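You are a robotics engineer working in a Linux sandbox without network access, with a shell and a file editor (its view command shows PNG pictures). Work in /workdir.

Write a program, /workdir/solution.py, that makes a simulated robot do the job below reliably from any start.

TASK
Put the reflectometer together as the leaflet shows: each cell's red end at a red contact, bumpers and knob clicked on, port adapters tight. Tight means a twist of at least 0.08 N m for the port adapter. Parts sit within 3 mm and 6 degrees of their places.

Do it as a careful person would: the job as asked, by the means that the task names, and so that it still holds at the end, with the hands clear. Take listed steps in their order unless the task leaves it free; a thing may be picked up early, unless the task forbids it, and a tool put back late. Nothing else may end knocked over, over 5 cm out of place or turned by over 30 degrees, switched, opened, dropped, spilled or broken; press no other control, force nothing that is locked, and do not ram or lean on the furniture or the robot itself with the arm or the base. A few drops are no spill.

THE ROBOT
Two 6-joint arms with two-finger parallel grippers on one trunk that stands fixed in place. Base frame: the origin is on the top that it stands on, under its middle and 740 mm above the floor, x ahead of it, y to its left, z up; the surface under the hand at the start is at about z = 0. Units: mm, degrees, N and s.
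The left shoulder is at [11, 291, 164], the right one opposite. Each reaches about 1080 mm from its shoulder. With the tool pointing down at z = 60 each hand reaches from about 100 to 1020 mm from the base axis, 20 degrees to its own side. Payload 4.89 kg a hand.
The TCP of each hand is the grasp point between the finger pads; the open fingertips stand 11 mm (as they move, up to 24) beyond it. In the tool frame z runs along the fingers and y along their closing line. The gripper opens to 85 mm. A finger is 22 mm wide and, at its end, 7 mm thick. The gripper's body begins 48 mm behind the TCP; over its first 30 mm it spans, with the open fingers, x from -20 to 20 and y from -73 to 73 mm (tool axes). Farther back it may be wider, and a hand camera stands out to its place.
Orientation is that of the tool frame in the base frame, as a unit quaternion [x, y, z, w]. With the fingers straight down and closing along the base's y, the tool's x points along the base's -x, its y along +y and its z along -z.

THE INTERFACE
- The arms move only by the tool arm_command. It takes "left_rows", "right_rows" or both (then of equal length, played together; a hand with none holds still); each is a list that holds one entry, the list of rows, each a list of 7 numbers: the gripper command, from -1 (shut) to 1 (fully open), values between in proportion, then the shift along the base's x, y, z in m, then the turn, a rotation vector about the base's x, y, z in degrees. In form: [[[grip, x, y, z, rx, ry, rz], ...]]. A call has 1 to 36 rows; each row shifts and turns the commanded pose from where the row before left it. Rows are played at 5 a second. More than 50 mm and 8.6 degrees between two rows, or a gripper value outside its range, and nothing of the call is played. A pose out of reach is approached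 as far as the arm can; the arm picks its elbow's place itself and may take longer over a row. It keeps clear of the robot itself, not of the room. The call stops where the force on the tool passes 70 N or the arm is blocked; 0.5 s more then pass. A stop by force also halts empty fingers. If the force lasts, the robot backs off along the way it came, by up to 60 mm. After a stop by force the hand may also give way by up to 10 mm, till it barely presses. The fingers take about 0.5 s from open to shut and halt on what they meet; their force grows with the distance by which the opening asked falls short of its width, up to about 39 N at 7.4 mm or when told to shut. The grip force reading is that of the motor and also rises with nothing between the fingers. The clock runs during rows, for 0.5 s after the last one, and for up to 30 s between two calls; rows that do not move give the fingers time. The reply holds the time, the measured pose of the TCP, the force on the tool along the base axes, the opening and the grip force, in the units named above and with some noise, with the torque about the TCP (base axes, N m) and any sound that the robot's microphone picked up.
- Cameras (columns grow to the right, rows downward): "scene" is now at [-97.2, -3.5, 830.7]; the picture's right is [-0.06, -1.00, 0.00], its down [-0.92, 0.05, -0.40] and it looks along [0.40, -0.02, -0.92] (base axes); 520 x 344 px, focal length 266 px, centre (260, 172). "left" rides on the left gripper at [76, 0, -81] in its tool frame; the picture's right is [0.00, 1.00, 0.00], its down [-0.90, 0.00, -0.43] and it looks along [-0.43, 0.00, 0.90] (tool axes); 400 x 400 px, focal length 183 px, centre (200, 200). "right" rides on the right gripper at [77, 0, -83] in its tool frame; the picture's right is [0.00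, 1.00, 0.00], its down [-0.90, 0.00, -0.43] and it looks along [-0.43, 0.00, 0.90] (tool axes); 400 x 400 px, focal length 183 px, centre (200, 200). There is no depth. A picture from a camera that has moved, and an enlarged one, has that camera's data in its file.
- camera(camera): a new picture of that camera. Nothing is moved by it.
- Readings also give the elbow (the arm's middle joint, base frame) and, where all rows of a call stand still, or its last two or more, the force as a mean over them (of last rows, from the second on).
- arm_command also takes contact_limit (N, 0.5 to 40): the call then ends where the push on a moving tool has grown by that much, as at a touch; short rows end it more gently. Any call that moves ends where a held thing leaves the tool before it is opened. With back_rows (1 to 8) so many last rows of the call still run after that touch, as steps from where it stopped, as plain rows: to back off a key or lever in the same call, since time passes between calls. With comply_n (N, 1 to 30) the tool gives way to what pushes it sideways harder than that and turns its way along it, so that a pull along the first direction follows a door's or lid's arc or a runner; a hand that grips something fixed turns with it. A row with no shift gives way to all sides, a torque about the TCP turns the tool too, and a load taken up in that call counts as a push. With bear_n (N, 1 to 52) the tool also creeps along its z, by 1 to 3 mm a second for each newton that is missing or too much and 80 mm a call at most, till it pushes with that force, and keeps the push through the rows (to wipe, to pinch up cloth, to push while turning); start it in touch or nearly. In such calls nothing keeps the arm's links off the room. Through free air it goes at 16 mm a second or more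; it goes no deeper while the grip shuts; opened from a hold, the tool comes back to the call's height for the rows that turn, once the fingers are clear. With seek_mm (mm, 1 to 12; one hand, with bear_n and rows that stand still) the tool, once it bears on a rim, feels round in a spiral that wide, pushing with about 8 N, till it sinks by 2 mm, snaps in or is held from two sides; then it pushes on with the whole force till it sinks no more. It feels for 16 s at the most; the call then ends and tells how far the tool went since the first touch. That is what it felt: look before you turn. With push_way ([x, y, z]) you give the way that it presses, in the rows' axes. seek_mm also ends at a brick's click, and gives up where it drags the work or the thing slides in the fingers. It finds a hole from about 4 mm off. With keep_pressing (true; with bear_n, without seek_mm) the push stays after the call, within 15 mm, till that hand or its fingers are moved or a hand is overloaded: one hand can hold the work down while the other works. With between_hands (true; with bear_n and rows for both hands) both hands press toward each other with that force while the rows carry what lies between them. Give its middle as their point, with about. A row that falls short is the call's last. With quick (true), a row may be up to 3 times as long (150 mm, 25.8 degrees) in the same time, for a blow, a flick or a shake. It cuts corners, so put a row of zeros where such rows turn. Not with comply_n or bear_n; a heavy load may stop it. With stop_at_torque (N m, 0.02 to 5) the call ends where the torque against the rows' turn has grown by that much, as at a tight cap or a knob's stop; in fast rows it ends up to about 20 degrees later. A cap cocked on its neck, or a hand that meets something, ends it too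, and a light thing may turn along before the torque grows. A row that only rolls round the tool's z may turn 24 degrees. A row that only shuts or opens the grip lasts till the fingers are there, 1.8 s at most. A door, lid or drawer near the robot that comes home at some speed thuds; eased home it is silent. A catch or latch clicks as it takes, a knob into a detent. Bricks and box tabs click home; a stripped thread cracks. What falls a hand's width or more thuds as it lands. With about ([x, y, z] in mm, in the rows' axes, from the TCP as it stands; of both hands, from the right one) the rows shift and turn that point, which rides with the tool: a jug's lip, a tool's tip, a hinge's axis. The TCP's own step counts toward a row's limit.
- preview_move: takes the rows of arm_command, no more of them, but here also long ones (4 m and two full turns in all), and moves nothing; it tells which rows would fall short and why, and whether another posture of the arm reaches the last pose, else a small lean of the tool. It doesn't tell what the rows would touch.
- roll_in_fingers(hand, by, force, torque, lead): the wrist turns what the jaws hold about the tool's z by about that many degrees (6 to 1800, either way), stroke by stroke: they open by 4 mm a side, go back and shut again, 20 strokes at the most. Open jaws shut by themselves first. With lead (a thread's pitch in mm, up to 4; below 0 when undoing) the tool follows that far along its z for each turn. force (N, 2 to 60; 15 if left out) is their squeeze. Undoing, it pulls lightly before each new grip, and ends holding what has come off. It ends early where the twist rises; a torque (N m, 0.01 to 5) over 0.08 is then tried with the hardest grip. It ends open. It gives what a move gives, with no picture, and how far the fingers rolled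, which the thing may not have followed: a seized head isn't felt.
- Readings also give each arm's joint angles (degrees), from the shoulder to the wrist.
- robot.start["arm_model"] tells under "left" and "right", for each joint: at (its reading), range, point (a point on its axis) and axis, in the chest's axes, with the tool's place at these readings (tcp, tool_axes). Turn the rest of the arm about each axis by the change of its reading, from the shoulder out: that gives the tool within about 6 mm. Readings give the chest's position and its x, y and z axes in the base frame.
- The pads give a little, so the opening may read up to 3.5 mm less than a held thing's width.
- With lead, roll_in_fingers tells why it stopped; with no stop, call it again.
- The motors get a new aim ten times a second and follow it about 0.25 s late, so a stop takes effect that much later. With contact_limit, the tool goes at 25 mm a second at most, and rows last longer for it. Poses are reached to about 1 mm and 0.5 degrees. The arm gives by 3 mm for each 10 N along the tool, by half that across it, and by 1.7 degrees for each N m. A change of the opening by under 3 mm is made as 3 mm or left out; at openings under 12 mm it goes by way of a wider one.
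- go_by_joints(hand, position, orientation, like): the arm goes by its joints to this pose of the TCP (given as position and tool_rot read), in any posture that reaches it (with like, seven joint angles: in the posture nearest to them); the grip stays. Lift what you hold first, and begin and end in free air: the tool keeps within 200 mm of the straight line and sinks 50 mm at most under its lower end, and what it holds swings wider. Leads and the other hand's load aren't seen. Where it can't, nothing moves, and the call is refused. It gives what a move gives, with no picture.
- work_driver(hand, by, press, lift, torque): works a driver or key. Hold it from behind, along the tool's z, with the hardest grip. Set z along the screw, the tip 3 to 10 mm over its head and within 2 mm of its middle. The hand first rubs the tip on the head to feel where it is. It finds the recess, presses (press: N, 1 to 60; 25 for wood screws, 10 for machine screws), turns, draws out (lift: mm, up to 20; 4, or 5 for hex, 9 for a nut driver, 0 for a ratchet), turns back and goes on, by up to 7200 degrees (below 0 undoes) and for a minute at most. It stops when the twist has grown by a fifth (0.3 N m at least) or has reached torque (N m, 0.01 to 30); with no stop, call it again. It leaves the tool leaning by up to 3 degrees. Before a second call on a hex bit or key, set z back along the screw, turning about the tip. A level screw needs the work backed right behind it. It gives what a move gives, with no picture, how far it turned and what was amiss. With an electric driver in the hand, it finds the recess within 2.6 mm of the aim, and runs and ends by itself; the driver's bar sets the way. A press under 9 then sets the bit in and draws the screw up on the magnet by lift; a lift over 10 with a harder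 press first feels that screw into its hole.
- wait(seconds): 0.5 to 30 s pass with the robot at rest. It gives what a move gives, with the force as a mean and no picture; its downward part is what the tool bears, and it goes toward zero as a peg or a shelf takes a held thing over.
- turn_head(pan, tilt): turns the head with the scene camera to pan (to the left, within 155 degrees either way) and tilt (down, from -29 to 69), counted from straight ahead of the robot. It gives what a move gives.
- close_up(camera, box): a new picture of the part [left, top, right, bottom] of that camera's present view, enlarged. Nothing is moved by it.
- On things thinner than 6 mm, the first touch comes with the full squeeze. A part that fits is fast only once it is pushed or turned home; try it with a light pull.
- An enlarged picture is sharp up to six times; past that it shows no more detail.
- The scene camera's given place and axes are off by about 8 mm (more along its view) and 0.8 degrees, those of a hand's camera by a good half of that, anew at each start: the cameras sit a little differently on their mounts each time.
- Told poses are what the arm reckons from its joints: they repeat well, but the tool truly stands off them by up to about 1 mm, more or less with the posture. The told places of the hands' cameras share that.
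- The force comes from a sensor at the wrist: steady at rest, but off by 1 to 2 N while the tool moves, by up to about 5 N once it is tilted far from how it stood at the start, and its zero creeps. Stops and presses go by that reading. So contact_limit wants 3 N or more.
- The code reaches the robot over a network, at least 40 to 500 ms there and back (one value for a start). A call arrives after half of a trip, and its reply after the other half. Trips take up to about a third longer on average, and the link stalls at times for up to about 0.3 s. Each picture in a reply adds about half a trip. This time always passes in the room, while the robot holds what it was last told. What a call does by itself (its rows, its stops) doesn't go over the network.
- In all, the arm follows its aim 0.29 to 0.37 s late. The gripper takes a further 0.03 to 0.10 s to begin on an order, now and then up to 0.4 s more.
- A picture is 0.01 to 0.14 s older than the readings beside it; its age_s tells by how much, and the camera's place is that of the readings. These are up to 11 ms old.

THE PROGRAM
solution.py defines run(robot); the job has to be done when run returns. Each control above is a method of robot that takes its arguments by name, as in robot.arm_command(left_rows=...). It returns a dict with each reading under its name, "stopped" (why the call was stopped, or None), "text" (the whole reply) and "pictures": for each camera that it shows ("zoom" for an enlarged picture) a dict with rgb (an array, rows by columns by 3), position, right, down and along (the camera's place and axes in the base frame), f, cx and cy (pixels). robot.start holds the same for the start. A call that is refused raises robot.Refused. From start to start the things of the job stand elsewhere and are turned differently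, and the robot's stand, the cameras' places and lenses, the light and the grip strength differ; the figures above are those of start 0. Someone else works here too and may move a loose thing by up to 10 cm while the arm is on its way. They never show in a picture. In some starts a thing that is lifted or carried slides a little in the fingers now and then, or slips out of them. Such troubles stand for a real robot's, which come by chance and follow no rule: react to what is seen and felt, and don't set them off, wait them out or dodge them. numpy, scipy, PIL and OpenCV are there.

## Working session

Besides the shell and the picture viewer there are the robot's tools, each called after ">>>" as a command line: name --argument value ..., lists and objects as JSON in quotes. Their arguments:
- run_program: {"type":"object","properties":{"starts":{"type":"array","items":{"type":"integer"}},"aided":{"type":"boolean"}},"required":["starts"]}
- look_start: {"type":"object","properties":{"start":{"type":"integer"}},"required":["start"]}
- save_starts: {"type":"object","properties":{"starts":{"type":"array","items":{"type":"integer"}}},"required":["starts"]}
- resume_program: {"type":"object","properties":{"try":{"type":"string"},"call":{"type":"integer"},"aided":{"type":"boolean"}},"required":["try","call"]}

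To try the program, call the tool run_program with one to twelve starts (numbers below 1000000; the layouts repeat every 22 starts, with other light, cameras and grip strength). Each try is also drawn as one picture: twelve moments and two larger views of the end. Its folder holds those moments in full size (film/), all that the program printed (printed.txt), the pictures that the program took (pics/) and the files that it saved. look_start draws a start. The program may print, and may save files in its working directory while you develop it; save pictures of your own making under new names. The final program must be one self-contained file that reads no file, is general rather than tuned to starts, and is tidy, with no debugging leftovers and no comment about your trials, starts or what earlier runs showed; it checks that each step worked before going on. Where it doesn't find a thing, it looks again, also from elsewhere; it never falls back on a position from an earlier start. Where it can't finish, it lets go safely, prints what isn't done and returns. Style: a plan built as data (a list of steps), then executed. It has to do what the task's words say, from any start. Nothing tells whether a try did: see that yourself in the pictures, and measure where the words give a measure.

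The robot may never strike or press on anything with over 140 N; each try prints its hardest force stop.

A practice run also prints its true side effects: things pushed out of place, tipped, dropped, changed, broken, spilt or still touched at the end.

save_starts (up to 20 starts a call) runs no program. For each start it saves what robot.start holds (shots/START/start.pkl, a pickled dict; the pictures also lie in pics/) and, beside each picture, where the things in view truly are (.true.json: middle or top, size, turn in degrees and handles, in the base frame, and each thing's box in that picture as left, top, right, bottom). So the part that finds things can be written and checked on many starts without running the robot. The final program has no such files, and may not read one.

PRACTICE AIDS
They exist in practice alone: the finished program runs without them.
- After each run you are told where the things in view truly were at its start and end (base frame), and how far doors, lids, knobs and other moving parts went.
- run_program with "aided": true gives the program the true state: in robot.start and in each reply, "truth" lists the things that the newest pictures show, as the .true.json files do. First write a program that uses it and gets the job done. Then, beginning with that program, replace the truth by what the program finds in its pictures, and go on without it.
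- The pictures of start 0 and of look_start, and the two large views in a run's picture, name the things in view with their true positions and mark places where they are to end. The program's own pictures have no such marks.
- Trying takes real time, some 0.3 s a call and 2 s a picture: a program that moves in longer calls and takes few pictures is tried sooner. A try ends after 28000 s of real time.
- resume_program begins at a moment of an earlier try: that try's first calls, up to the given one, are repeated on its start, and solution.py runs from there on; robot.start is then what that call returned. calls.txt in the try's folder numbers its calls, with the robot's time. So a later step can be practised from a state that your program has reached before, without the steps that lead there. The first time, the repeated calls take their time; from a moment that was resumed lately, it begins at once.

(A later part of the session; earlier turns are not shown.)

```bash
cd /workdir && cat src/00_head.py src/10_geometry.py src/20_parts.py
```

```text
"""Assembles the reflectometer as its leaflet shows."""

import contextlib
import copy
import functools
import itertools
import math
from collections import namedtuple
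from dataclasses import dataclass

import cv2
import numpy as np
from numpy.linalg import norm
from scipy.spatial.transform import Rotation

# --------------------------------------------------------------------------- poses

UP = np.array([0.0, 0.0, 1.0])


def spin(vector):
    return Rotation.from_rotvec(vector, degrees=True).as_matrix()


def spin_of(matrix):
    return Rotation.from_matrix(matrix[:3, :3]).as_rotvec(degrees=True)


def frame(rotation=None, position=(0, 0, 0)):
    pose = np.eye(4)
    pose[:3, 3] = position
    if rotation is not None:
        pose[:3, :3] = rotation[:3, :3]
    return pose


def at(x=0.0, y=0.0, z=0.0, yaw=0.0):
    c, s = math.cos(math.radians(yaw)), math.sin(math.radians(yaw))
    return np.array([[c, -s, 0, x], [s, c, 0, y], [0, 0, 1, z], [0, 0, 0, 1.0]])


def inv(pose):
    return frame(pose[:3, :3].T, -pose[:3, :3].T @ pose[:3, 3])


def carry(pose, points):
    return np.asarray(points, float) @ pose[:3, :3].T + pose[:3, 3]


def unit(vectors):
    return vectors / (norm(vectors, axis=-1, keepdims=True) + 1e-12)


def wrap(angle, period=360.0):
    return (angle + period / 2) % period - period / 2


def yaw_of(pose):
    return math.degrees(math.atan2(-pose[0, 1], pose[1, 1]))


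def tilt_of(pose):
    return math.degrees(math.acos(np.clip(pose[2, 2], -1, 1)))


def shifted(pose, shift):
    return frame(pose, pose[:3, 3] + shift)


def nudged(pose, step):
    """The pose shifted by step[:3] and turned by step[3:], both in its own axes."""
    return pose @ frame(spin(step[3:]), step[:3])


# --------------------------------------------------------------------------- solids

PAINT = {
    "table": (122, 127, 136), "hole": (55, 57, 62), "black": (58, 58, 62), "finger": (25, 25, 25),
    "white": (232, 230, 230), "grey": (155, 158, 164), "knob": (200, 203, 212), "glass": (160, 163, 172),
    "tray": (220, 214, 202), "steel": (212, 212, 218), "chrome": (212, 212, 218), "brass": (242, 212, 120),
    "gilt": (235, 195, 90), "orange": (240, 112, 45), "red": (205, 48, 52), "yellow": (250, 205, 60),
    "green": (50, 160, 72), "blue": (45, 75, 200), "teal": (50, 122, 146), "board": (42, 118, 66),
}
DULL = {**PAINT, "steel": (118, 119, 124), "glass": (42, 52, 68)}
SIDE_PAINT = {"steel": (77, 77, 81), "brass": (85, 62, 20), "knob": (135, 138, 146)}
MIRRORS = ("chrome", "gilt")


class Solid:
    """A convex piece of a part: its bounding planes, and points and tangents along its edges."""

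    def __init__(self, planes, points, tangents, paint, drum=None):
        self.planes, self.points, self.tangents = np.array(planes, float), points, tangents
        self.paint, self.drum = paint, drum
        self.middle = (points.max(0) + points.min(0)) / 2
        self.radius = norm(points - self.middle, axis=1).max() * 1.1 + 0.5

    def moved(self, pose):
        normals = self.planes[:, :3] @ pose[:3, :3].T
        return Solid(np.c_[normals, self.planes[:, 3] + normals @ pose[:3, 3]], carry(pose, self.points),
                     self.tangents @ pose[:3, :3].T, self.paint, self.drum and (pose @ self.drum[0], *self.drum[1:]))

    def edges(self, eye):
        """Edge points and tangents, with the outline that a drum's side has from the eye."""
        if self.drum is None or self.drum[1] < 2.5:
            return self.points, self.tangents
        foot, height, r0, r1 = self.drum
        x, y, z = carry(inv(foot), eye)
        count = int(min(height / 2.1 + 1, 14))
        share = np.tile((np.arange(count) + 0.5) / count, 2)
        graze = math.acos(np.clip((r0 + (r1 - r0) * z / height) / (math.hypot(x, y) + 1e-6), -1, 1))
        angle = math.atan2(y, x) + np.repeat([graze, -graze], count)
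        out = np.c_[np.cos(angle), np.sin(angle), 0 * angle]
        side = out * (r1 - r0) + UP * height
        return (np.vstack([self.points, carry(foot, out * r0 + side * share[:, None])]),
                np.vstack([self.tangents, unit(side) @ foot[:3, :3].T]))

    def cloud(self):
        """Points on the edges, round a drum's side and all over the first face, which is the top."""
        normal, across = self.planes[0, :3], unit(np.cross(self.planes[0, :3], self.planes[2, :3]))
        axes = np.array([across, np.cross(normal, across)])
        spans = [np.linspace(a.min() + 0.01, a.max() - 0.01, int(min(np.ptp(a) / 3.5, 50)) + 2)
                 for a in axes @ self.points.T]
        grid = np.stack(np.meshgrid(*spans), -1).reshape(-1, 2) @ axes + normal * self.planes[0, 3]
        rings = int(self.drum[1] / 5) if self.drum else 0
        edges = np.linspace(*np.split(self.points, 2), rings + 2) if rings else [self.points]
        return np.vstack([*edges, grid[np.all(grid @ self.planes[:, :3].T < self.planes[:, 3] + 0.01, 1)]])


def prism(corners, z0, z1, paint):
    """An upright prism over a convex, anticlockwise polygon."""
    planes, points, tangents = [[0, 0, 1, z1], [0, 0, -1, -z0]], [], []
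    for a, b in zip(corners, corners[1:] + corners[:1]):
        out = unit(np.array([b[1] - a[1], a[0] - b[0]], float))
        planes.append([*out, 0, out @ a])
        lines = [((*a, z1), (*b, z1)), ((*a, z0), (*b, z0)), ((*a, z0), (*a, z1))]
        for start, end in np.array(lines[:3 if z1 - z0 > 0.5 else 1], float):
            count = int(min(norm(end - start) / 2.9 + 1, 14))
            points.append(start + np.outer((np.arange(count) + 0.7) / (count + 0.4), end - start))
            tangents.append(np.tile(unit(end - start), (count, 1)))
    return Solid(planes, np.vstack(points), np.vstack(tangents), paint)


def box(x, y, long, wide, z0, z1, paint):
    corners = [(x + i * long / 2, y + j * wide / 2) for i, j in ((1, 1), (-1, 1), (-1, -1), (1, -1))]
    return prism(corners, z0, z1, paint)


def drum(x, y, radius, z0, z1, paint, top=None):
    """An upright cylinder, or a cone's stump where the top has a radius of its own."""
    top = radius if top is None else top
    slope = (radius - top) / (z1 - z0)
    planes = [[0, 0, 1, z1], [0, 0, -1, -z0]]
    for angle in np.linspace(0, 2 * np.pi, 24, endpoint=False):
        c, s = math.cos(angle), math.sin(angle)
        planes.append(np.array([c, s, slope, c * x + s * y + radius + slope * z0]) / math.hypot(1, slope))
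    angle = np.linspace(0, 2 * np.pi, int(8.1 + 2.3 * radius), endpoint=False)
    out = np.c_[np.cos(angle), np.sin(angle), 0 * angle]
    rims = [[x, y, z1] + out * top, [x, y, z0] + out * radius][:2 if z1 - z0 > 0.5 else 1]
    tangents = np.tile(np.cross(UP, out), (len(rims), 1))
    return Solid(planes, np.vstack(rims), tangents, paint, (at(x, y, z0), z1 - z0, radius, top))


def blunt(radius, z0, shoulder, z1, top, paint, x=0, y=0):
    """An upright cylinder with a chamfer from its shoulder to its top."""
    return [drum(x, y, radius, z0, shoulder, paint), drum(x, y, radius, shoulder, z1, paint, top)]


def patch(x, y, long, wide, z, paint):
    return box(x, y, long, wide, z, z + 0.05, paint)


def disc(x, y, radius, z, paint):
    return drum(x, y, radius, z, z + 0.05, paint)


def fence(x, y, long, wide, thick, z0, z1, paint):
    """Four walls round a rectangle of the given inner size."""
    return ([box(x + s * (long + thick) / 2, y, thick, wide + 2 * thick, z0, z1, paint) for s in (1, -1)]
            + [box(x, y + s * (wide + thick) / 2, long, thick, z0, z1, paint) for s in (1, -1)])


def octagon(x, y, cut):
    half = [(x, y - cut), (x - cut, y), (cut - x, y), (-x, y - cut)]
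    return half + [(-a, -b) for a, b in half]


def corners_of(x, y):
    return [(x, y), (-x, -y), (-x, y), (x, -y)]


def palettes(solids):
    """The colours that a thing may show: bare steel and glass either glare or mirror something dark."""
    return (PAINT, DULL) if solids[0].paint == "steel" else (PAINT,)


def cast(bodies, eye, rays, palette=PAINT):
    """For unit rays from the eye into (solids, pose) bodies: the depth, shaded colour
    and body of what they meet, and whether it is a metal side that mirrors its surroundings."""
    depth, owner, mirror = np.full(len(rays), 1e6), np.full(len(rays), -1), np.zeros(len(rays), bool)
    colour = np.tile(np.array(PAINT["table"], float), (len(rays), 1))
    for index, (solids, pose) in enumerate(bodies):
        origin, ways = carry(inv(pose), eye), rays @ pose[:3, :3]
        to = np.array([solid.middle for solid in solids]) - origin
        passing = (to ** 2).sum(1) - (ways @ to.T) ** 2 < np.array([solid.radius for solid in solids]) ** 2
        for which in np.flatnonzero(passing.any(0)):
            solid, near = solids[which], np.flatnonzero(passing[:, which])
            rate = ways[near] @ solid.planes[:, :3].T + 1e-12
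            reach = (solid.planes[:, 3] - solid.planes[:, :3] @ origin) / rate
            entering = np.where(rate < 0, reach, -np.inf)
            face, enter = entering.argmax(1), entering.max(1)
            hit = (enter < np.where(rate > 0, reach, np.inf).min(1)) & (enter > 0) & (enter < depth[near])
            upward = np.clip(solid.planes[face[hit], :3] @ pose[2, :3], 0, 1)
            near = near[hit]
            depth[near], owner[near] = enter[hit], index
            mirror[near] = (upward < 0.9) & (solid.paint in MIRRORS)
            top = np.array((PAINT if index else palette)[solid.paint])
            side = np.array(SIDE_PAINT.get(solid.paint, 0.36 * top))
            colour[near] = side + np.outer(upward ** 2, top - side)
    return depth, colour, owner, mirror


def gap(boxes, pose, points, radii=0.0):
    """The least distance from posed boxes (low and high corners) to points or balls."""
    if not len(points):
        return np.inf
    local = carry(inv(pose), points)[:, None]
    outside = np.maximum(boxes[:, 0] - local, local - boxes[:, 1])
    distance = norm(np.maximum(outside, 0), axis=2) + np.minimum(outside.max(2), 0)
    return float((distance.min(1) - radii).min())

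# --------------------------------------------------------------------------- the parts

# Where the fingertips go in a part's frame, the yaw of the hand there, the width held and a penalty.
Grip = namedtuple("Grip", "x y z yaw width cost", defaults=[0.0])


class Kind:
    """A kind of thing: its model with the origin under its middle, its colour and its grips.

    It looks the same after each turn by period degrees; 0 means that it is round.
    A part that lies on another face is a kind of its own, which a quarter turn takes toward upright.
    """

    def __init__(self, name, solids, tint, period, grips=(), count=1):
        self.name, self.solids, self.tint, self.period = name, solids, tint, period
        self.grips, self.count = grips, count
        self.cloud = np.vstack([solid.cloud() for solid in solids])
        self.bounds = np.array([[self.cloud.min(0), self.cloud.max(0)]])
        self.size = np.ptp(self.cloud, axis=0)
        self.radius = norm(self.cloud[:, :2], axis=1).max()
        self.large = self.radius > 80
        self.turns = np.array([name != "cell", 1, period > 0], float)
        self.part, self.lies, self.righted, self.twin = self, [self], None, None

    def freedom(self, shift, turn):
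        return (*shift, *(self.turns * turn))

    def tilted(self, turn):
        """The pose that turns the thing about its middle."""
        return frame(spin(turn), UP * self.size[2] / 2) @ at(z=-self.size[2] / 2)

    def tipped(self, axis, width):
        """Adds the way the part lies after a quarter turn about x or y, along which it has that width."""
        turn = at(z=(self.size[1 - axis] - self.size[2]) / 2) @ self.tilted(90 * np.eye(3)[axis])
        grips = [Grip(0, 0, 6, 90 * axis - 90, width), Grip(0, 0, 6, 90 * axis, self.size[2])]
        kind = Kind(self.name, [solid.moved(turn) for solid in self.solids], self.tint,
                    self.part.period if self.righted else 360, grips if self.part.period else grips[:1])
        kind.part, kind.righted, kind.turns = self.part, (self, turn), np.round(abs(turn[:3, :3]) @ self.turns)
        if self.righted:
            kind.twin, self.part.twin = self.part, kind
        self.part.lies.append(kind)
        return kind


POSTS = corners_of(98, 56)
BAYS = [(-66, 1), (-34, -1), (-2, 1)]
KEYS = {"green": (36, -6), "yellow": (64, -6), "blue": (36, -33), "red": (64, -33)}
PORTS = [(-56, 40), (-16, 40)]
SHAFT = (50, 27)


def back_shell():
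    outer, inner = octagon(98, 56, 18), octagon(95, 53, 16.8)
    solids = [prism(inner, 0, 3, "black")]
    solids += [prism([outer[i - 1], outer[i], inner[i], inner[i - 1]], 0, 27, "black") for i in range(8)]
    for x, y in POSTS:
        solids += [drum(x, y, 12, 0, 27, "orange"), *blunt(3, 27, 43, 44, 2.1, "chrome", x, y)]
    for x, y in corners_of(72, 44):
        solids += [drum(x, y, 4, 3, 24, "black"), drum(x, y, 1.7, 24, 31, "gilt", 1.1)]
    for x, red in BAYS:
        solids += [box(x, 35.2 * red, 14, 4, 3, 20, "red"), box(x, -35.2 * red, 14, 4, 3, 20, "chrome"),
                   patch(x, 22.6 * red, 7, 1.9, 3, "white"), patch(x, 22.6 * red, 1.9, 7, 3, "white"),
                   patch(x, -19.4 * red, 6.6, 3.3, 3, "white")]
        solids += [box(x + a, b, 3, 3, 3, 13, "black") for a, b in corners_of(11.1, 24)]
    return solids + fence(34, 0, 27, 61, 2.4, 3, 8, "grey") + fence(72, 0, 23, 39, 2.4, 3, 8, "grey")


def keypad_board():
    solids = [box(0, 0, 160, 100, 0, 2, "board"), *fence(-32, -4, 88.8, 56.8, 2.4, 2, 5, "white"),
              box(*SHAFT, 16, 16, 2, 11, "chrome"), drum(*SHAFT, 2.3, 11, 26.4, "gilt"),
              box(7, 41, 30, 14, 2, 12, "chrome")]
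    solids += [disc(x, y, 2.6, 2, "hole") for x, y in corners_of(72, 44)]
    solids += [disc(*KEYS[colour], 10, 2, colour) for colour in ("green", "yellow", "red")]
    for x, y in KEYS.values():
        solids += blunt(2.5, 2, 7, 8, 1.8, "white", x, y)
    chips = [(-44, 39, 14, 12), (-24, 39, 10, 10), (-50, -42, 14, 8), (-28, -42, 10, 8), (-8, -42, 14, 8)]
    return solids + [box(*chip, 2, 3.2, "black") for chip in chips]


def front_shell():
    solids = [prism(octagon(97.9, 55.9, 18.8), 0, 13, "teal"), patch(-32, -4, 81.7, 49.8, 13, "hole"),
              disc(*SHAFT, 4.4, 13, "hole"), box(-36, 40, 64, 20, 13, 23, "teal")]
    for x, y in POSTS:
        solids += [drum(x, y, 10.8, 0, 6, "teal"), disc(x, y, 4.35, 6, "hole")]
    solids += [disc(x, y, 8.1, 13, "hole") for x, y in KEYS.values()]
    return solids + [drum(x, y, 3.1, 23, 28.5, "chrome") for x, y in PORTS]


def cell():
    upright = [drum(0, 0, 9.2, -32.1, 19.1, "green"), drum(0, 0, 9.2, 19.1, 31.2, "red"),
               drum(0, 0, 7, -32.5, -32.1, "chrome"), drum(0, 0, 3, 31.2, 32.5, "chrome")]
    return [solid.moved(frame(spin([0, 90, 0]), (0, 0, 9.2))) for solid in upright]


def key_cap(colour):
    solids = [drum(0, 0, 8.7, 0, 2, colour, 9.2), *blunt(7.15, 2, 16.3, 18.8, 5.3, colour)]
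    return Kind(colour + " key cap", solids, colour, 0, [Grip(0, 0, 6, 0, 14)])


def cell_tray():
    pegs = [box(x + a, b, 3, 3, 6, 16, "tray") for x in (-38, 0, 38) for a, b in corners_of(11.3, 24)]
    return [box(0, 0, 126, 80, 0, 6, "tray"), *pegs]


BACK = Kind("back shell", back_shell(), "orange", 360)
CELL = Kind("cell", cell(), "green", 360,
            [*(Grip(x, 0, 4.5, 0, 18.4, abs(x) / 4) for x in (0, 7, -7)), Grip(0, 0, 3, 90, 65, 4)], 3)
LASER = Kind("laser module", [box(0, 0, 60.2, 26.2, 0, 16.8, "steel"), patch(0, 0, 52, 9, 16.8, "white")],
             "pale", 180, [Grip(0, 0, 7, 0, 26), Grip(0, 0, 7, 90, 60, 1)])
DETECTOR = Kind("detector module", [box(0, 0, 38.2, 22.2, 0, 16.8, "brass"), patch(0, 0, 30, 9, 16.8, "white")],
                "yellow pale", 180, [Grip(0, 0, 7, 0, 22), Grip(0, 0, 7, 90, 38)])
BOARD = Kind("keypad board", keypad_board(), "green", 360, [Grip(7, 41, 4, 90, 30)])
DISPLAY = Kind("display module", [box(0, 0, 88, 56, 0, 11, "steel"), patch(0, 0, 84, 52, 11, "glass")],
               "pale", 180, [Grip(0, 0, 4.5, 0, 56)])
CAPS = {colour: key_cap(colour) for colour in KEYS}
FRONT = Kind("front shell", front_shell(), "teal", 360, [Grip(-13, 40, 14.8, 0, 20)])
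BUMPER = Kind("corner bumper", [*blunt(11.8, 0, 12.5, 15.7, 9.4, "orange"), disc(0, 0, 3.8, -0.05, "hole")],
              "orange", 0, [Grip(0, 0, 3, 0, 24)], 4)
ADAPTER = Kind("port adapter", [drum(0, 0, 9.5, 0, 12.2, "steel"), *blunt(5, 12.2, 18.4, 19.2, 4.4, "chrome"),
                                disc(0, 0, 1.7, 19.2, "finger")], "pale", 0, [Grip(0, 0, 3, 0, 19.5)], 2)
KNOB = Kind("jog knob", [*blunt(11.8, 0, 12.5, 14.3, 10.4, "knob"), disc(0, 0, 3.2, -0.05, "hole")],
            "pale", 0, [Grip(0, 0, 3, 0, 23.6)])
TRAY = Kind("cell tray", cell_tray(), "bright warm", 180)
STAND = Kind("board rest", [box(0, 0, 112, 72, 0, 4, "tray"), box(50, 0, 8, 72, 4, 16, "tray"),
                            box(-50, 0, 8, 72, 4, 16, "tray")], "bright warm", 180)
LEAFLET_SLOPE, LEAFLET_FACE = frame(spin([0, -55, 0])), np.array([[(0, -210, 0), (322, 210, 3)]])
LEAFLET = Kind("leaflet", [box(161, 0, 322, 420, 0, 3, "tray").moved(LEAFLET_SLOPE)], "warm", 360)
LOOSE = [FRONT, BOARD, CELL, TRAY, STAND, DISPLAY, LASER, DETECTOR, *CAPS.values(), BUMPER, ADAPTER, KNOB]

for _part in (LASER, DETECTOR, BUMPER, KNOB):
    _part.tipped(0, _part.grips[-1].width).tipped(0, _part.grips[-1].width)
for _part in (LASER, DETECTOR, ADAPTER, *CAPS.values()):
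    _part.tipped(1, _part.grips[0].width)

# --------------------------------------------------------------------------- the plan

# A part, the part that takes it, its seat on that, the depth of the fit (mm), how it is made fast
# and how far (mm) it stands proud of its seat until then.
Step = namedtuple("Step", "kind base seat depth finish rest", defaults=[None, 0.0])

PLAN = [
    *(Step(CELL, BACK, at(x, 0, 3, 90 * red), 17) for x, red in BAYS),
    Step(LASER, BACK, at(34, 0, 3, 90), 5),
    Step(DETECTOR, BACK, at(72, 0, 3, 90), 5),
    Step(BOARD, BACK, at(0, 0, 24), 7),
    *(Step(CAPS[colour], BOARD, at(*KEYS[colour], 2), 6) for colour in ("red", "blue", "yellow", "green")),
    Step(DISPLAY, BOARD, at(-32, -4, 2), 3),
    Step(FRONT, BACK, at(0, 0, 27), 17),
    *(Step(BUMPER, BACK, at(x, y, 33), 11, "click", 1.2) for x, y in POSTS),
    *(Step(ADAPTER, FRONT, at(x, y, 23), 5.5, "screw", 3.3) for x, y in PORTS),
    Step(KNOB, BOARD, at(*SHAFT, 17), 9.5, "click", 1.2),
]
```

```bash
cd /workdir && cat src/60_job.py
```

```text
# --------------------------------------------------------------------------- the job

ATTEMPTS = 6
# Where a part that rests on the rim of its seat is tried next, in mm along the tool's x and y.
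TRIAL_OFFSETS = [(0, 0), (0, 0), (0.9, 0), (-0.9, 0), (0, 0.9), (0, -0.9), (1.8, 0), (-1.8, 0)]
# The arm ignores very small steps, so exact poses are always approached along these offsets.
RUN_UP = [(4, -4, 8), (2, -2, 8), (0, 0, 6), (0, 0, 3), (0, 0, 1.5), (0, 0, 0), (0, 0, 0)]
TIGHT = 0.14


class Job:
    """Carries out the steps of the plan."""

    def __init__(self, robot):
        self.rig = Rig(robot)
        self.bench = Bench(self.rig.arms)
        self.planner = Planner(self.rig, self.bench)
        self.scout = Scout(self.rig, self.bench, self.planner)

    # ---- taking a part and letting it go

    def take(self, thing, step, detour):
        """Looks at a thing from close by and picks it up; gives the pick that was used."""
        planner, view, looked_from = self.planner, None, None
        thing.tries += 1
        for _ in range(12):
            picks = planner.picks(thing, step, detour)
            if not picks:
                break
            pick = picks[0]
            arm, tool = pick.arm, thing.pose @ pick.grasp
            note("pick", thing.kind.name, thing.pose, arm.name, pick.grip, pick.lean, pick.direct, pick.cost, arm.posture(tool), "room", planner.room(arm, tool))  #DEV
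            arm.set_opening(pick.grip.width + 9)
            lookout = [planner.lookout(arm, tool, thing)] * (looked_from is not arm)
            if not planner.allows(arm, *lookout, planner.backed_off(tool), tool):
                continue
            if lookout:
                planner.travel(arm, *lookout)
                view, looked_from = self.scout.sight(arm, thing), arm
                continue
            planner.failures.append((arm, tool))
            planner.travel(arm, planner.backed_off(tool))
            self.scout.sight_again(arm, thing, view)
            self.close_on(thing, pick)
            planner.failures.pop()
            return pick
        raise Setback(f"no hand can get at the {thing.kind.name}")

    def close_on(self, thing, pick):
        arm, tool = pick.arm, thing.pose @ pick.grasp
        if not (arm.creep(tool @ at(z=-28), 5, 5) and arm.creep(tool, 3, 4)):
            raise Setback(f"the fingers met something on their way down to the {thing.kind.name}")
        opening = arm.jaws(0)
        if not -4.5 < opening - pick.grip.width < 2:
            arm.jaws(max(opening, pick.grip.width) + 9)
            raise Setback(f"the fingers shut to {opening} mm on the {thing.kind.name}")
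        self.bench.loose.remove(thing)
        short = (inv(arm.pose) @ tool)[:3, 3] * [1, 0, 1]
        arm.held, arm.hold, arm.width = thing.kind, at(*short) @ inv(pick.grasp), pick.grip.width

    def let_go(self, arm, spare=4.5):
        """Opens the fingers and lifts the hand; gives the thing that was left behind."""
        thing, arm.held = arm.load, None
        self.bench.loose.append(thing)
        arm.jaws(max(arm.width + spare, arm.reading("opening")))
        arm.go(self.planner.backed_off(arm.aim), pace=25)
        return thing

    def bring(self, arm, options):
        """The first of (cost, place) options that the robot agrees the arm can bring its load to."""
        for _, place in options[:10]:
            tool = place @ inv(arm.hold)
            if self.planner.allows(arm, self.planner.hover(tool, arm.held, arm.hold), tool):
                return place
        raise Setback(f"the {arm.name} hand cannot bring the {arm.held.name} there")

    def hover_over(self, arm, place):
        self.planner.travel(arm, self.planner.hover(place @ inv(arm.hold), arm.held, arm.hold))

    def set_down(self, arm, step):
        """Puts what an arm holds on a free place, from where it can be taken better."""
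        place = self.bring(arm, self.planner.clearing(arm, step))
        note("set down at", place)  #DEV
        self.hover_over(arm, place)
        self.scout.find_hold(arm)
        self.hover_over(arm, place)
        tool = place @ inv(arm.hold)
        if arm.creep(shifted(tool, UP * 5), 5, 5):
            arm.creep(shifted(tool, -UP * 3), 1.2, 3)
        if (arm.pose - tool)[2, 3] > 9:
            self.planner.failures.append((arm, tool))
            raise Setback(f"something is in the way where the {arm.held.name} was to be set down")
        self.let_go(arm, 8)

    # ---- putting a part in its seat

    def settle(self, arm, goal):
        """Brings the tool from above to a pose in free air as exactly as it goes; tells whether it got there."""
        trim = np.zeros(3)
        if not arm.creep(shifted(goal, RUN_UP[0]), 5, 5):
            return False
        for _ in range(3):
            if not arm.play([shifted(goal, trim + offset) for offset in RUN_UP], contact_limit=5):
                return False
            miss = (goal - arm.pose)[:3, 3] * [1, 1, 0]
            note("trim", miss, spin_of(goal @ inv(arm.pose)))  #DEV
            if norm(miss) < 0.35:
                break
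            trim += 0.8 * miss
        return True

    def line_up(self, arm, step, turn):
        """Holds the part over its seat and measures both; gives the tool's pose with the part seated."""
        bench, kind = self.bench, arm.held
        if kind is FRONT:
            aside = [bench.seat_of(step) @ at(x, y) for x, y in ((0, -130), (0, 130), (-150, 0), (150, 0))]
            ahead = (bench.seat_of(step) @ inv(arm.hold))[:3, 0]
            aside = cheapest((ahead @ place[:3, 3] / 20 + self.planner.strain(
                arm, self.planner.hover(place @ inv(arm.hold), kind, arm.hold), 30, ()) + 10 * (12 - self.planner.clearance(
                    arm, self.planner.hover(place @ inv(arm.hold), kind, arm.hold))), place) for place in aside)
            self.hover_over(arm, aside[0][1] if aside else bench.seat_of(step))
            self.scout.find_work(arm)
        self.hover_over(arm, bench.seat_of(step) @ turn)
        if kind is not FRONT:
            self.scout.find_work(arm)
        self.scout.find_hold(arm)
        self.hover_over(arm, bench.seat_of(step) @ turn)
        return bench.seat_of(step) @ turn @ inv(arm.hold)

    def insert(self, arm, step):
        """Lowers the held part into its seat; tells whether it came to rest there, level and deep enough."""
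        kind, bench = arm.held, self.bench
        options = self.planner.deliveries(arm, arm.load, arm.hold, arm.width, bench.seats_of(step))
        turn = inv(bench.seat_of(step)) @ self.bring(arm, options)
        for offset in TRIAL_OFFSETS:
            goal = self.line_up(arm, step, turn) @ at(*offset)
            if self.settle(arm, shifted(goal, UP * (step.depth + 2.5))):
                arm.creep(shifted(arm.aim, -UP * (step.depth + 6.5)), 1.2, 4)
            proud = (arm.pose - goal)[2, 3] - step.rest
            note("proud", proud, (arm.pose - goal)[:2, 3])  #DEV
            if proud < min(step.depth / 2, 2.4):
                if kind.period:
                    self.scout.find_hold(arm)
                note("misfit", np.array(bench.misfit(step, arm.load.pose)))  #DEV
                if bench.misfit(step, arm.load.pose)[2] < (5 if kind is CELL else 2.5):
                    return True
        self.planner.failures.append((arm, goal))
        return False

    # ---- making a part fast

    def feel(self, step, thing):
        """Touches the top of a part in its seat with the shut fingertips; gives the arm and the seated tool's pose."""
        top = self.bench.seat_of(step) @ at(z=thing.kind.size[2] + tip_reach(0))
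        arm, tool = self.planner.easiest([top @ at(yaw=yaw) @ DOWN for yaw in range(0, 360, 15)], 0,
                                         self.bench.near(thing.pose, thing.kind, thing))
        self.planner.travel(arm, self.planner.backed_off(tool))
        arm.jaws(0)
        if arm.creep(shifted(tool, UP * 6), 4, 4):
            arm.creep(shifted(tool, -UP * 4), 1.2, 4)
        note("felt", (arm.pose - tool)[:3, 3])  #DEV
        return arm, tool

    def click(self, step, thing):
        """Presses a part home."""
        arm, home = self.feel(step, thing)
        for force in (30, 42):
            if not -2.5 < (arm.pose - home)[2, 3] < step.rest + 2.5:
                break
            heard = arm.bear(force, 6).get("heard")
            arm.play([shifted(home, UP * 5)] * 2)
            arm.creep(shifted(home, -UP * 4), 1.2, 4)
            note("pressed", heard, (arm.pose - home)[:3, 3])  #DEV
            if (arm.pose - home)[2, 3] < (2.0 if heard else 1.2 if force > 30 else -np.inf):
                return
        raise Setback(f"the {thing.kind.name} has not clicked on")

    def screw(self, step, thing):
        """Turns a part that sits on its thread until it is tight."""
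        grip, seat = thing.kind.grips[0], self.bench.seat_of(step)
        tools = [shifted(seat, [*(thing.pose - seat)[:2, 3], step.rest]) @ grasp_pose(thing.kind, grip, yaw, 0, True)
                 for yaw in range(0, 360, 15)]
        arm, tool = self.planner.easiest(tools, grip.width + 9, self.bench.near(thing.pose, thing.kind, thing))
        arm.set_opening(grip.width + 9)
        self.planner.travel(arm, self.planner.backed_off(tool))
        if not (self.settle(arm, shifted(tool, UP * 18)) and arm.creep(shifted(arm.aim, -UP * 18), 3, 4)):
            raise Setback(f"the fingers met something on their way down to the {thing.kind.name}")
        for _ in range(3):
            reply = arm.yielding("roll_in_fingers", hand=arm.name, by=1080, force=20, torque=TIGHT, lead=1)
            note("rolled", reply["text"][:300].replace("\n", " | "))  #DEV
            if "rose to the torque" in reply["text"]:
                arm, home = self.feel(step, thing)
                if abs((arm.pose - home)[2, 3]) < 1.8:
                    return
                break
        raise Setback(f"the {thing.kind.name} has not come tight")

    # ---- a whole step

    def attempt(self, step, last_known, detour, regrip):
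        """Takes a step on from wherever its part is; tells whether the step is done."""
        bench, kind = self.bench, step.kind
        if not all(arm.calibrated for arm in self.rig.arms):
            self.scout.survey()
        arm = next((arm for arm in self.rig.arms if arm.held), None)
        if arm is None:
            if last_known is not None or not any(thing.kind is kind for thing in bench.loose):
                self.scout.search(kind, last_known)
            thing = min((thing for thing in bench.loose if thing.kind is kind),
                        key=lambda each: (bench.misfit(step, each.pose)[0] > 4, each.tries // 2, not each.seen_close,
                                          norm((each.pose - bench.work.pose)[:2, 3])))
            if bench.misfit(step, thing.pose)[0] < 4:
                arm, tool = self.planner.easiest([at(*thing.pose[:2, 3], bench.ceiling + 26 + 60 * kind.large, yaw) @ DOWN
                                                  for yaw in range(0, 360, 15)], 30, ())
                self.planner.travel(arm, tool)
                if self.finish(arm, step, thing):
                    return True
            pick = self.take(thing, step, detour)
            arm, regrip = pick.arm, not pick.direct
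        if regrip or not self.insert(arm, step):
            self.set_down(arm, step)
            return False
        if step.finish == "screw":
            arm.yielding("roll_in_fingers", hand=arm.name, by=300, force=20, lead=1)
        return self.finish(arm, step, self.let_go(arm))

    def finish(self, arm, step, thing):
        if not self.scout.is_seated(arm, step, thing):
            return False
        if step.finish:
            getattr(self, step.finish)(step, thing)
        self.bench.fit(step, thing)
        return True

    def perform(self, step):
        """Tries a step until it is done, and tells whether it is."""
        last_known, troubles = None, 0
        self.planner.failures = []
        for count in range(ATTEMPTS):
            try:
                if self.attempt(step, last_known, 14 + 10 * count, troubles > 1):
                    return True
                last_known, troubles = None, 0
            except Setback as setback:
                print(f"Trying again: {setback}.")
                note("SETBACK", setback)  #DEV
                last_known = setback.point if isinstance(setback, Lost) else None
                troubles = troubles + 1 if any(arm.held for arm in self.rig.arms) else 0
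        return False

    def stand_clear(self, step):
        """Sets down whatever is still held and takes both hands away."""
        for arm in self.rig.arms:
            for _ in range(3):
                with contextlib.suppress(Setback):
                    if arm.held:
                        self.set_down(arm, step)
                    self.planner.park(arm)


def run(robot):
    robot = Spy(robot)  #DEV
    job, steps = Job(robot), list(PLAN)
    steps = steps[restore(job):]  #DEV
    while steps and job.perform(steps[0]):
        steps.pop(0)
        checkpoint(job, steps)  #DEV
    job.stand_clear((steps or PLAN)[0])
    print("Not fitted: " + ", ".join(step.kind.name for step in steps) if steps else "The reflectometer is together.")
```

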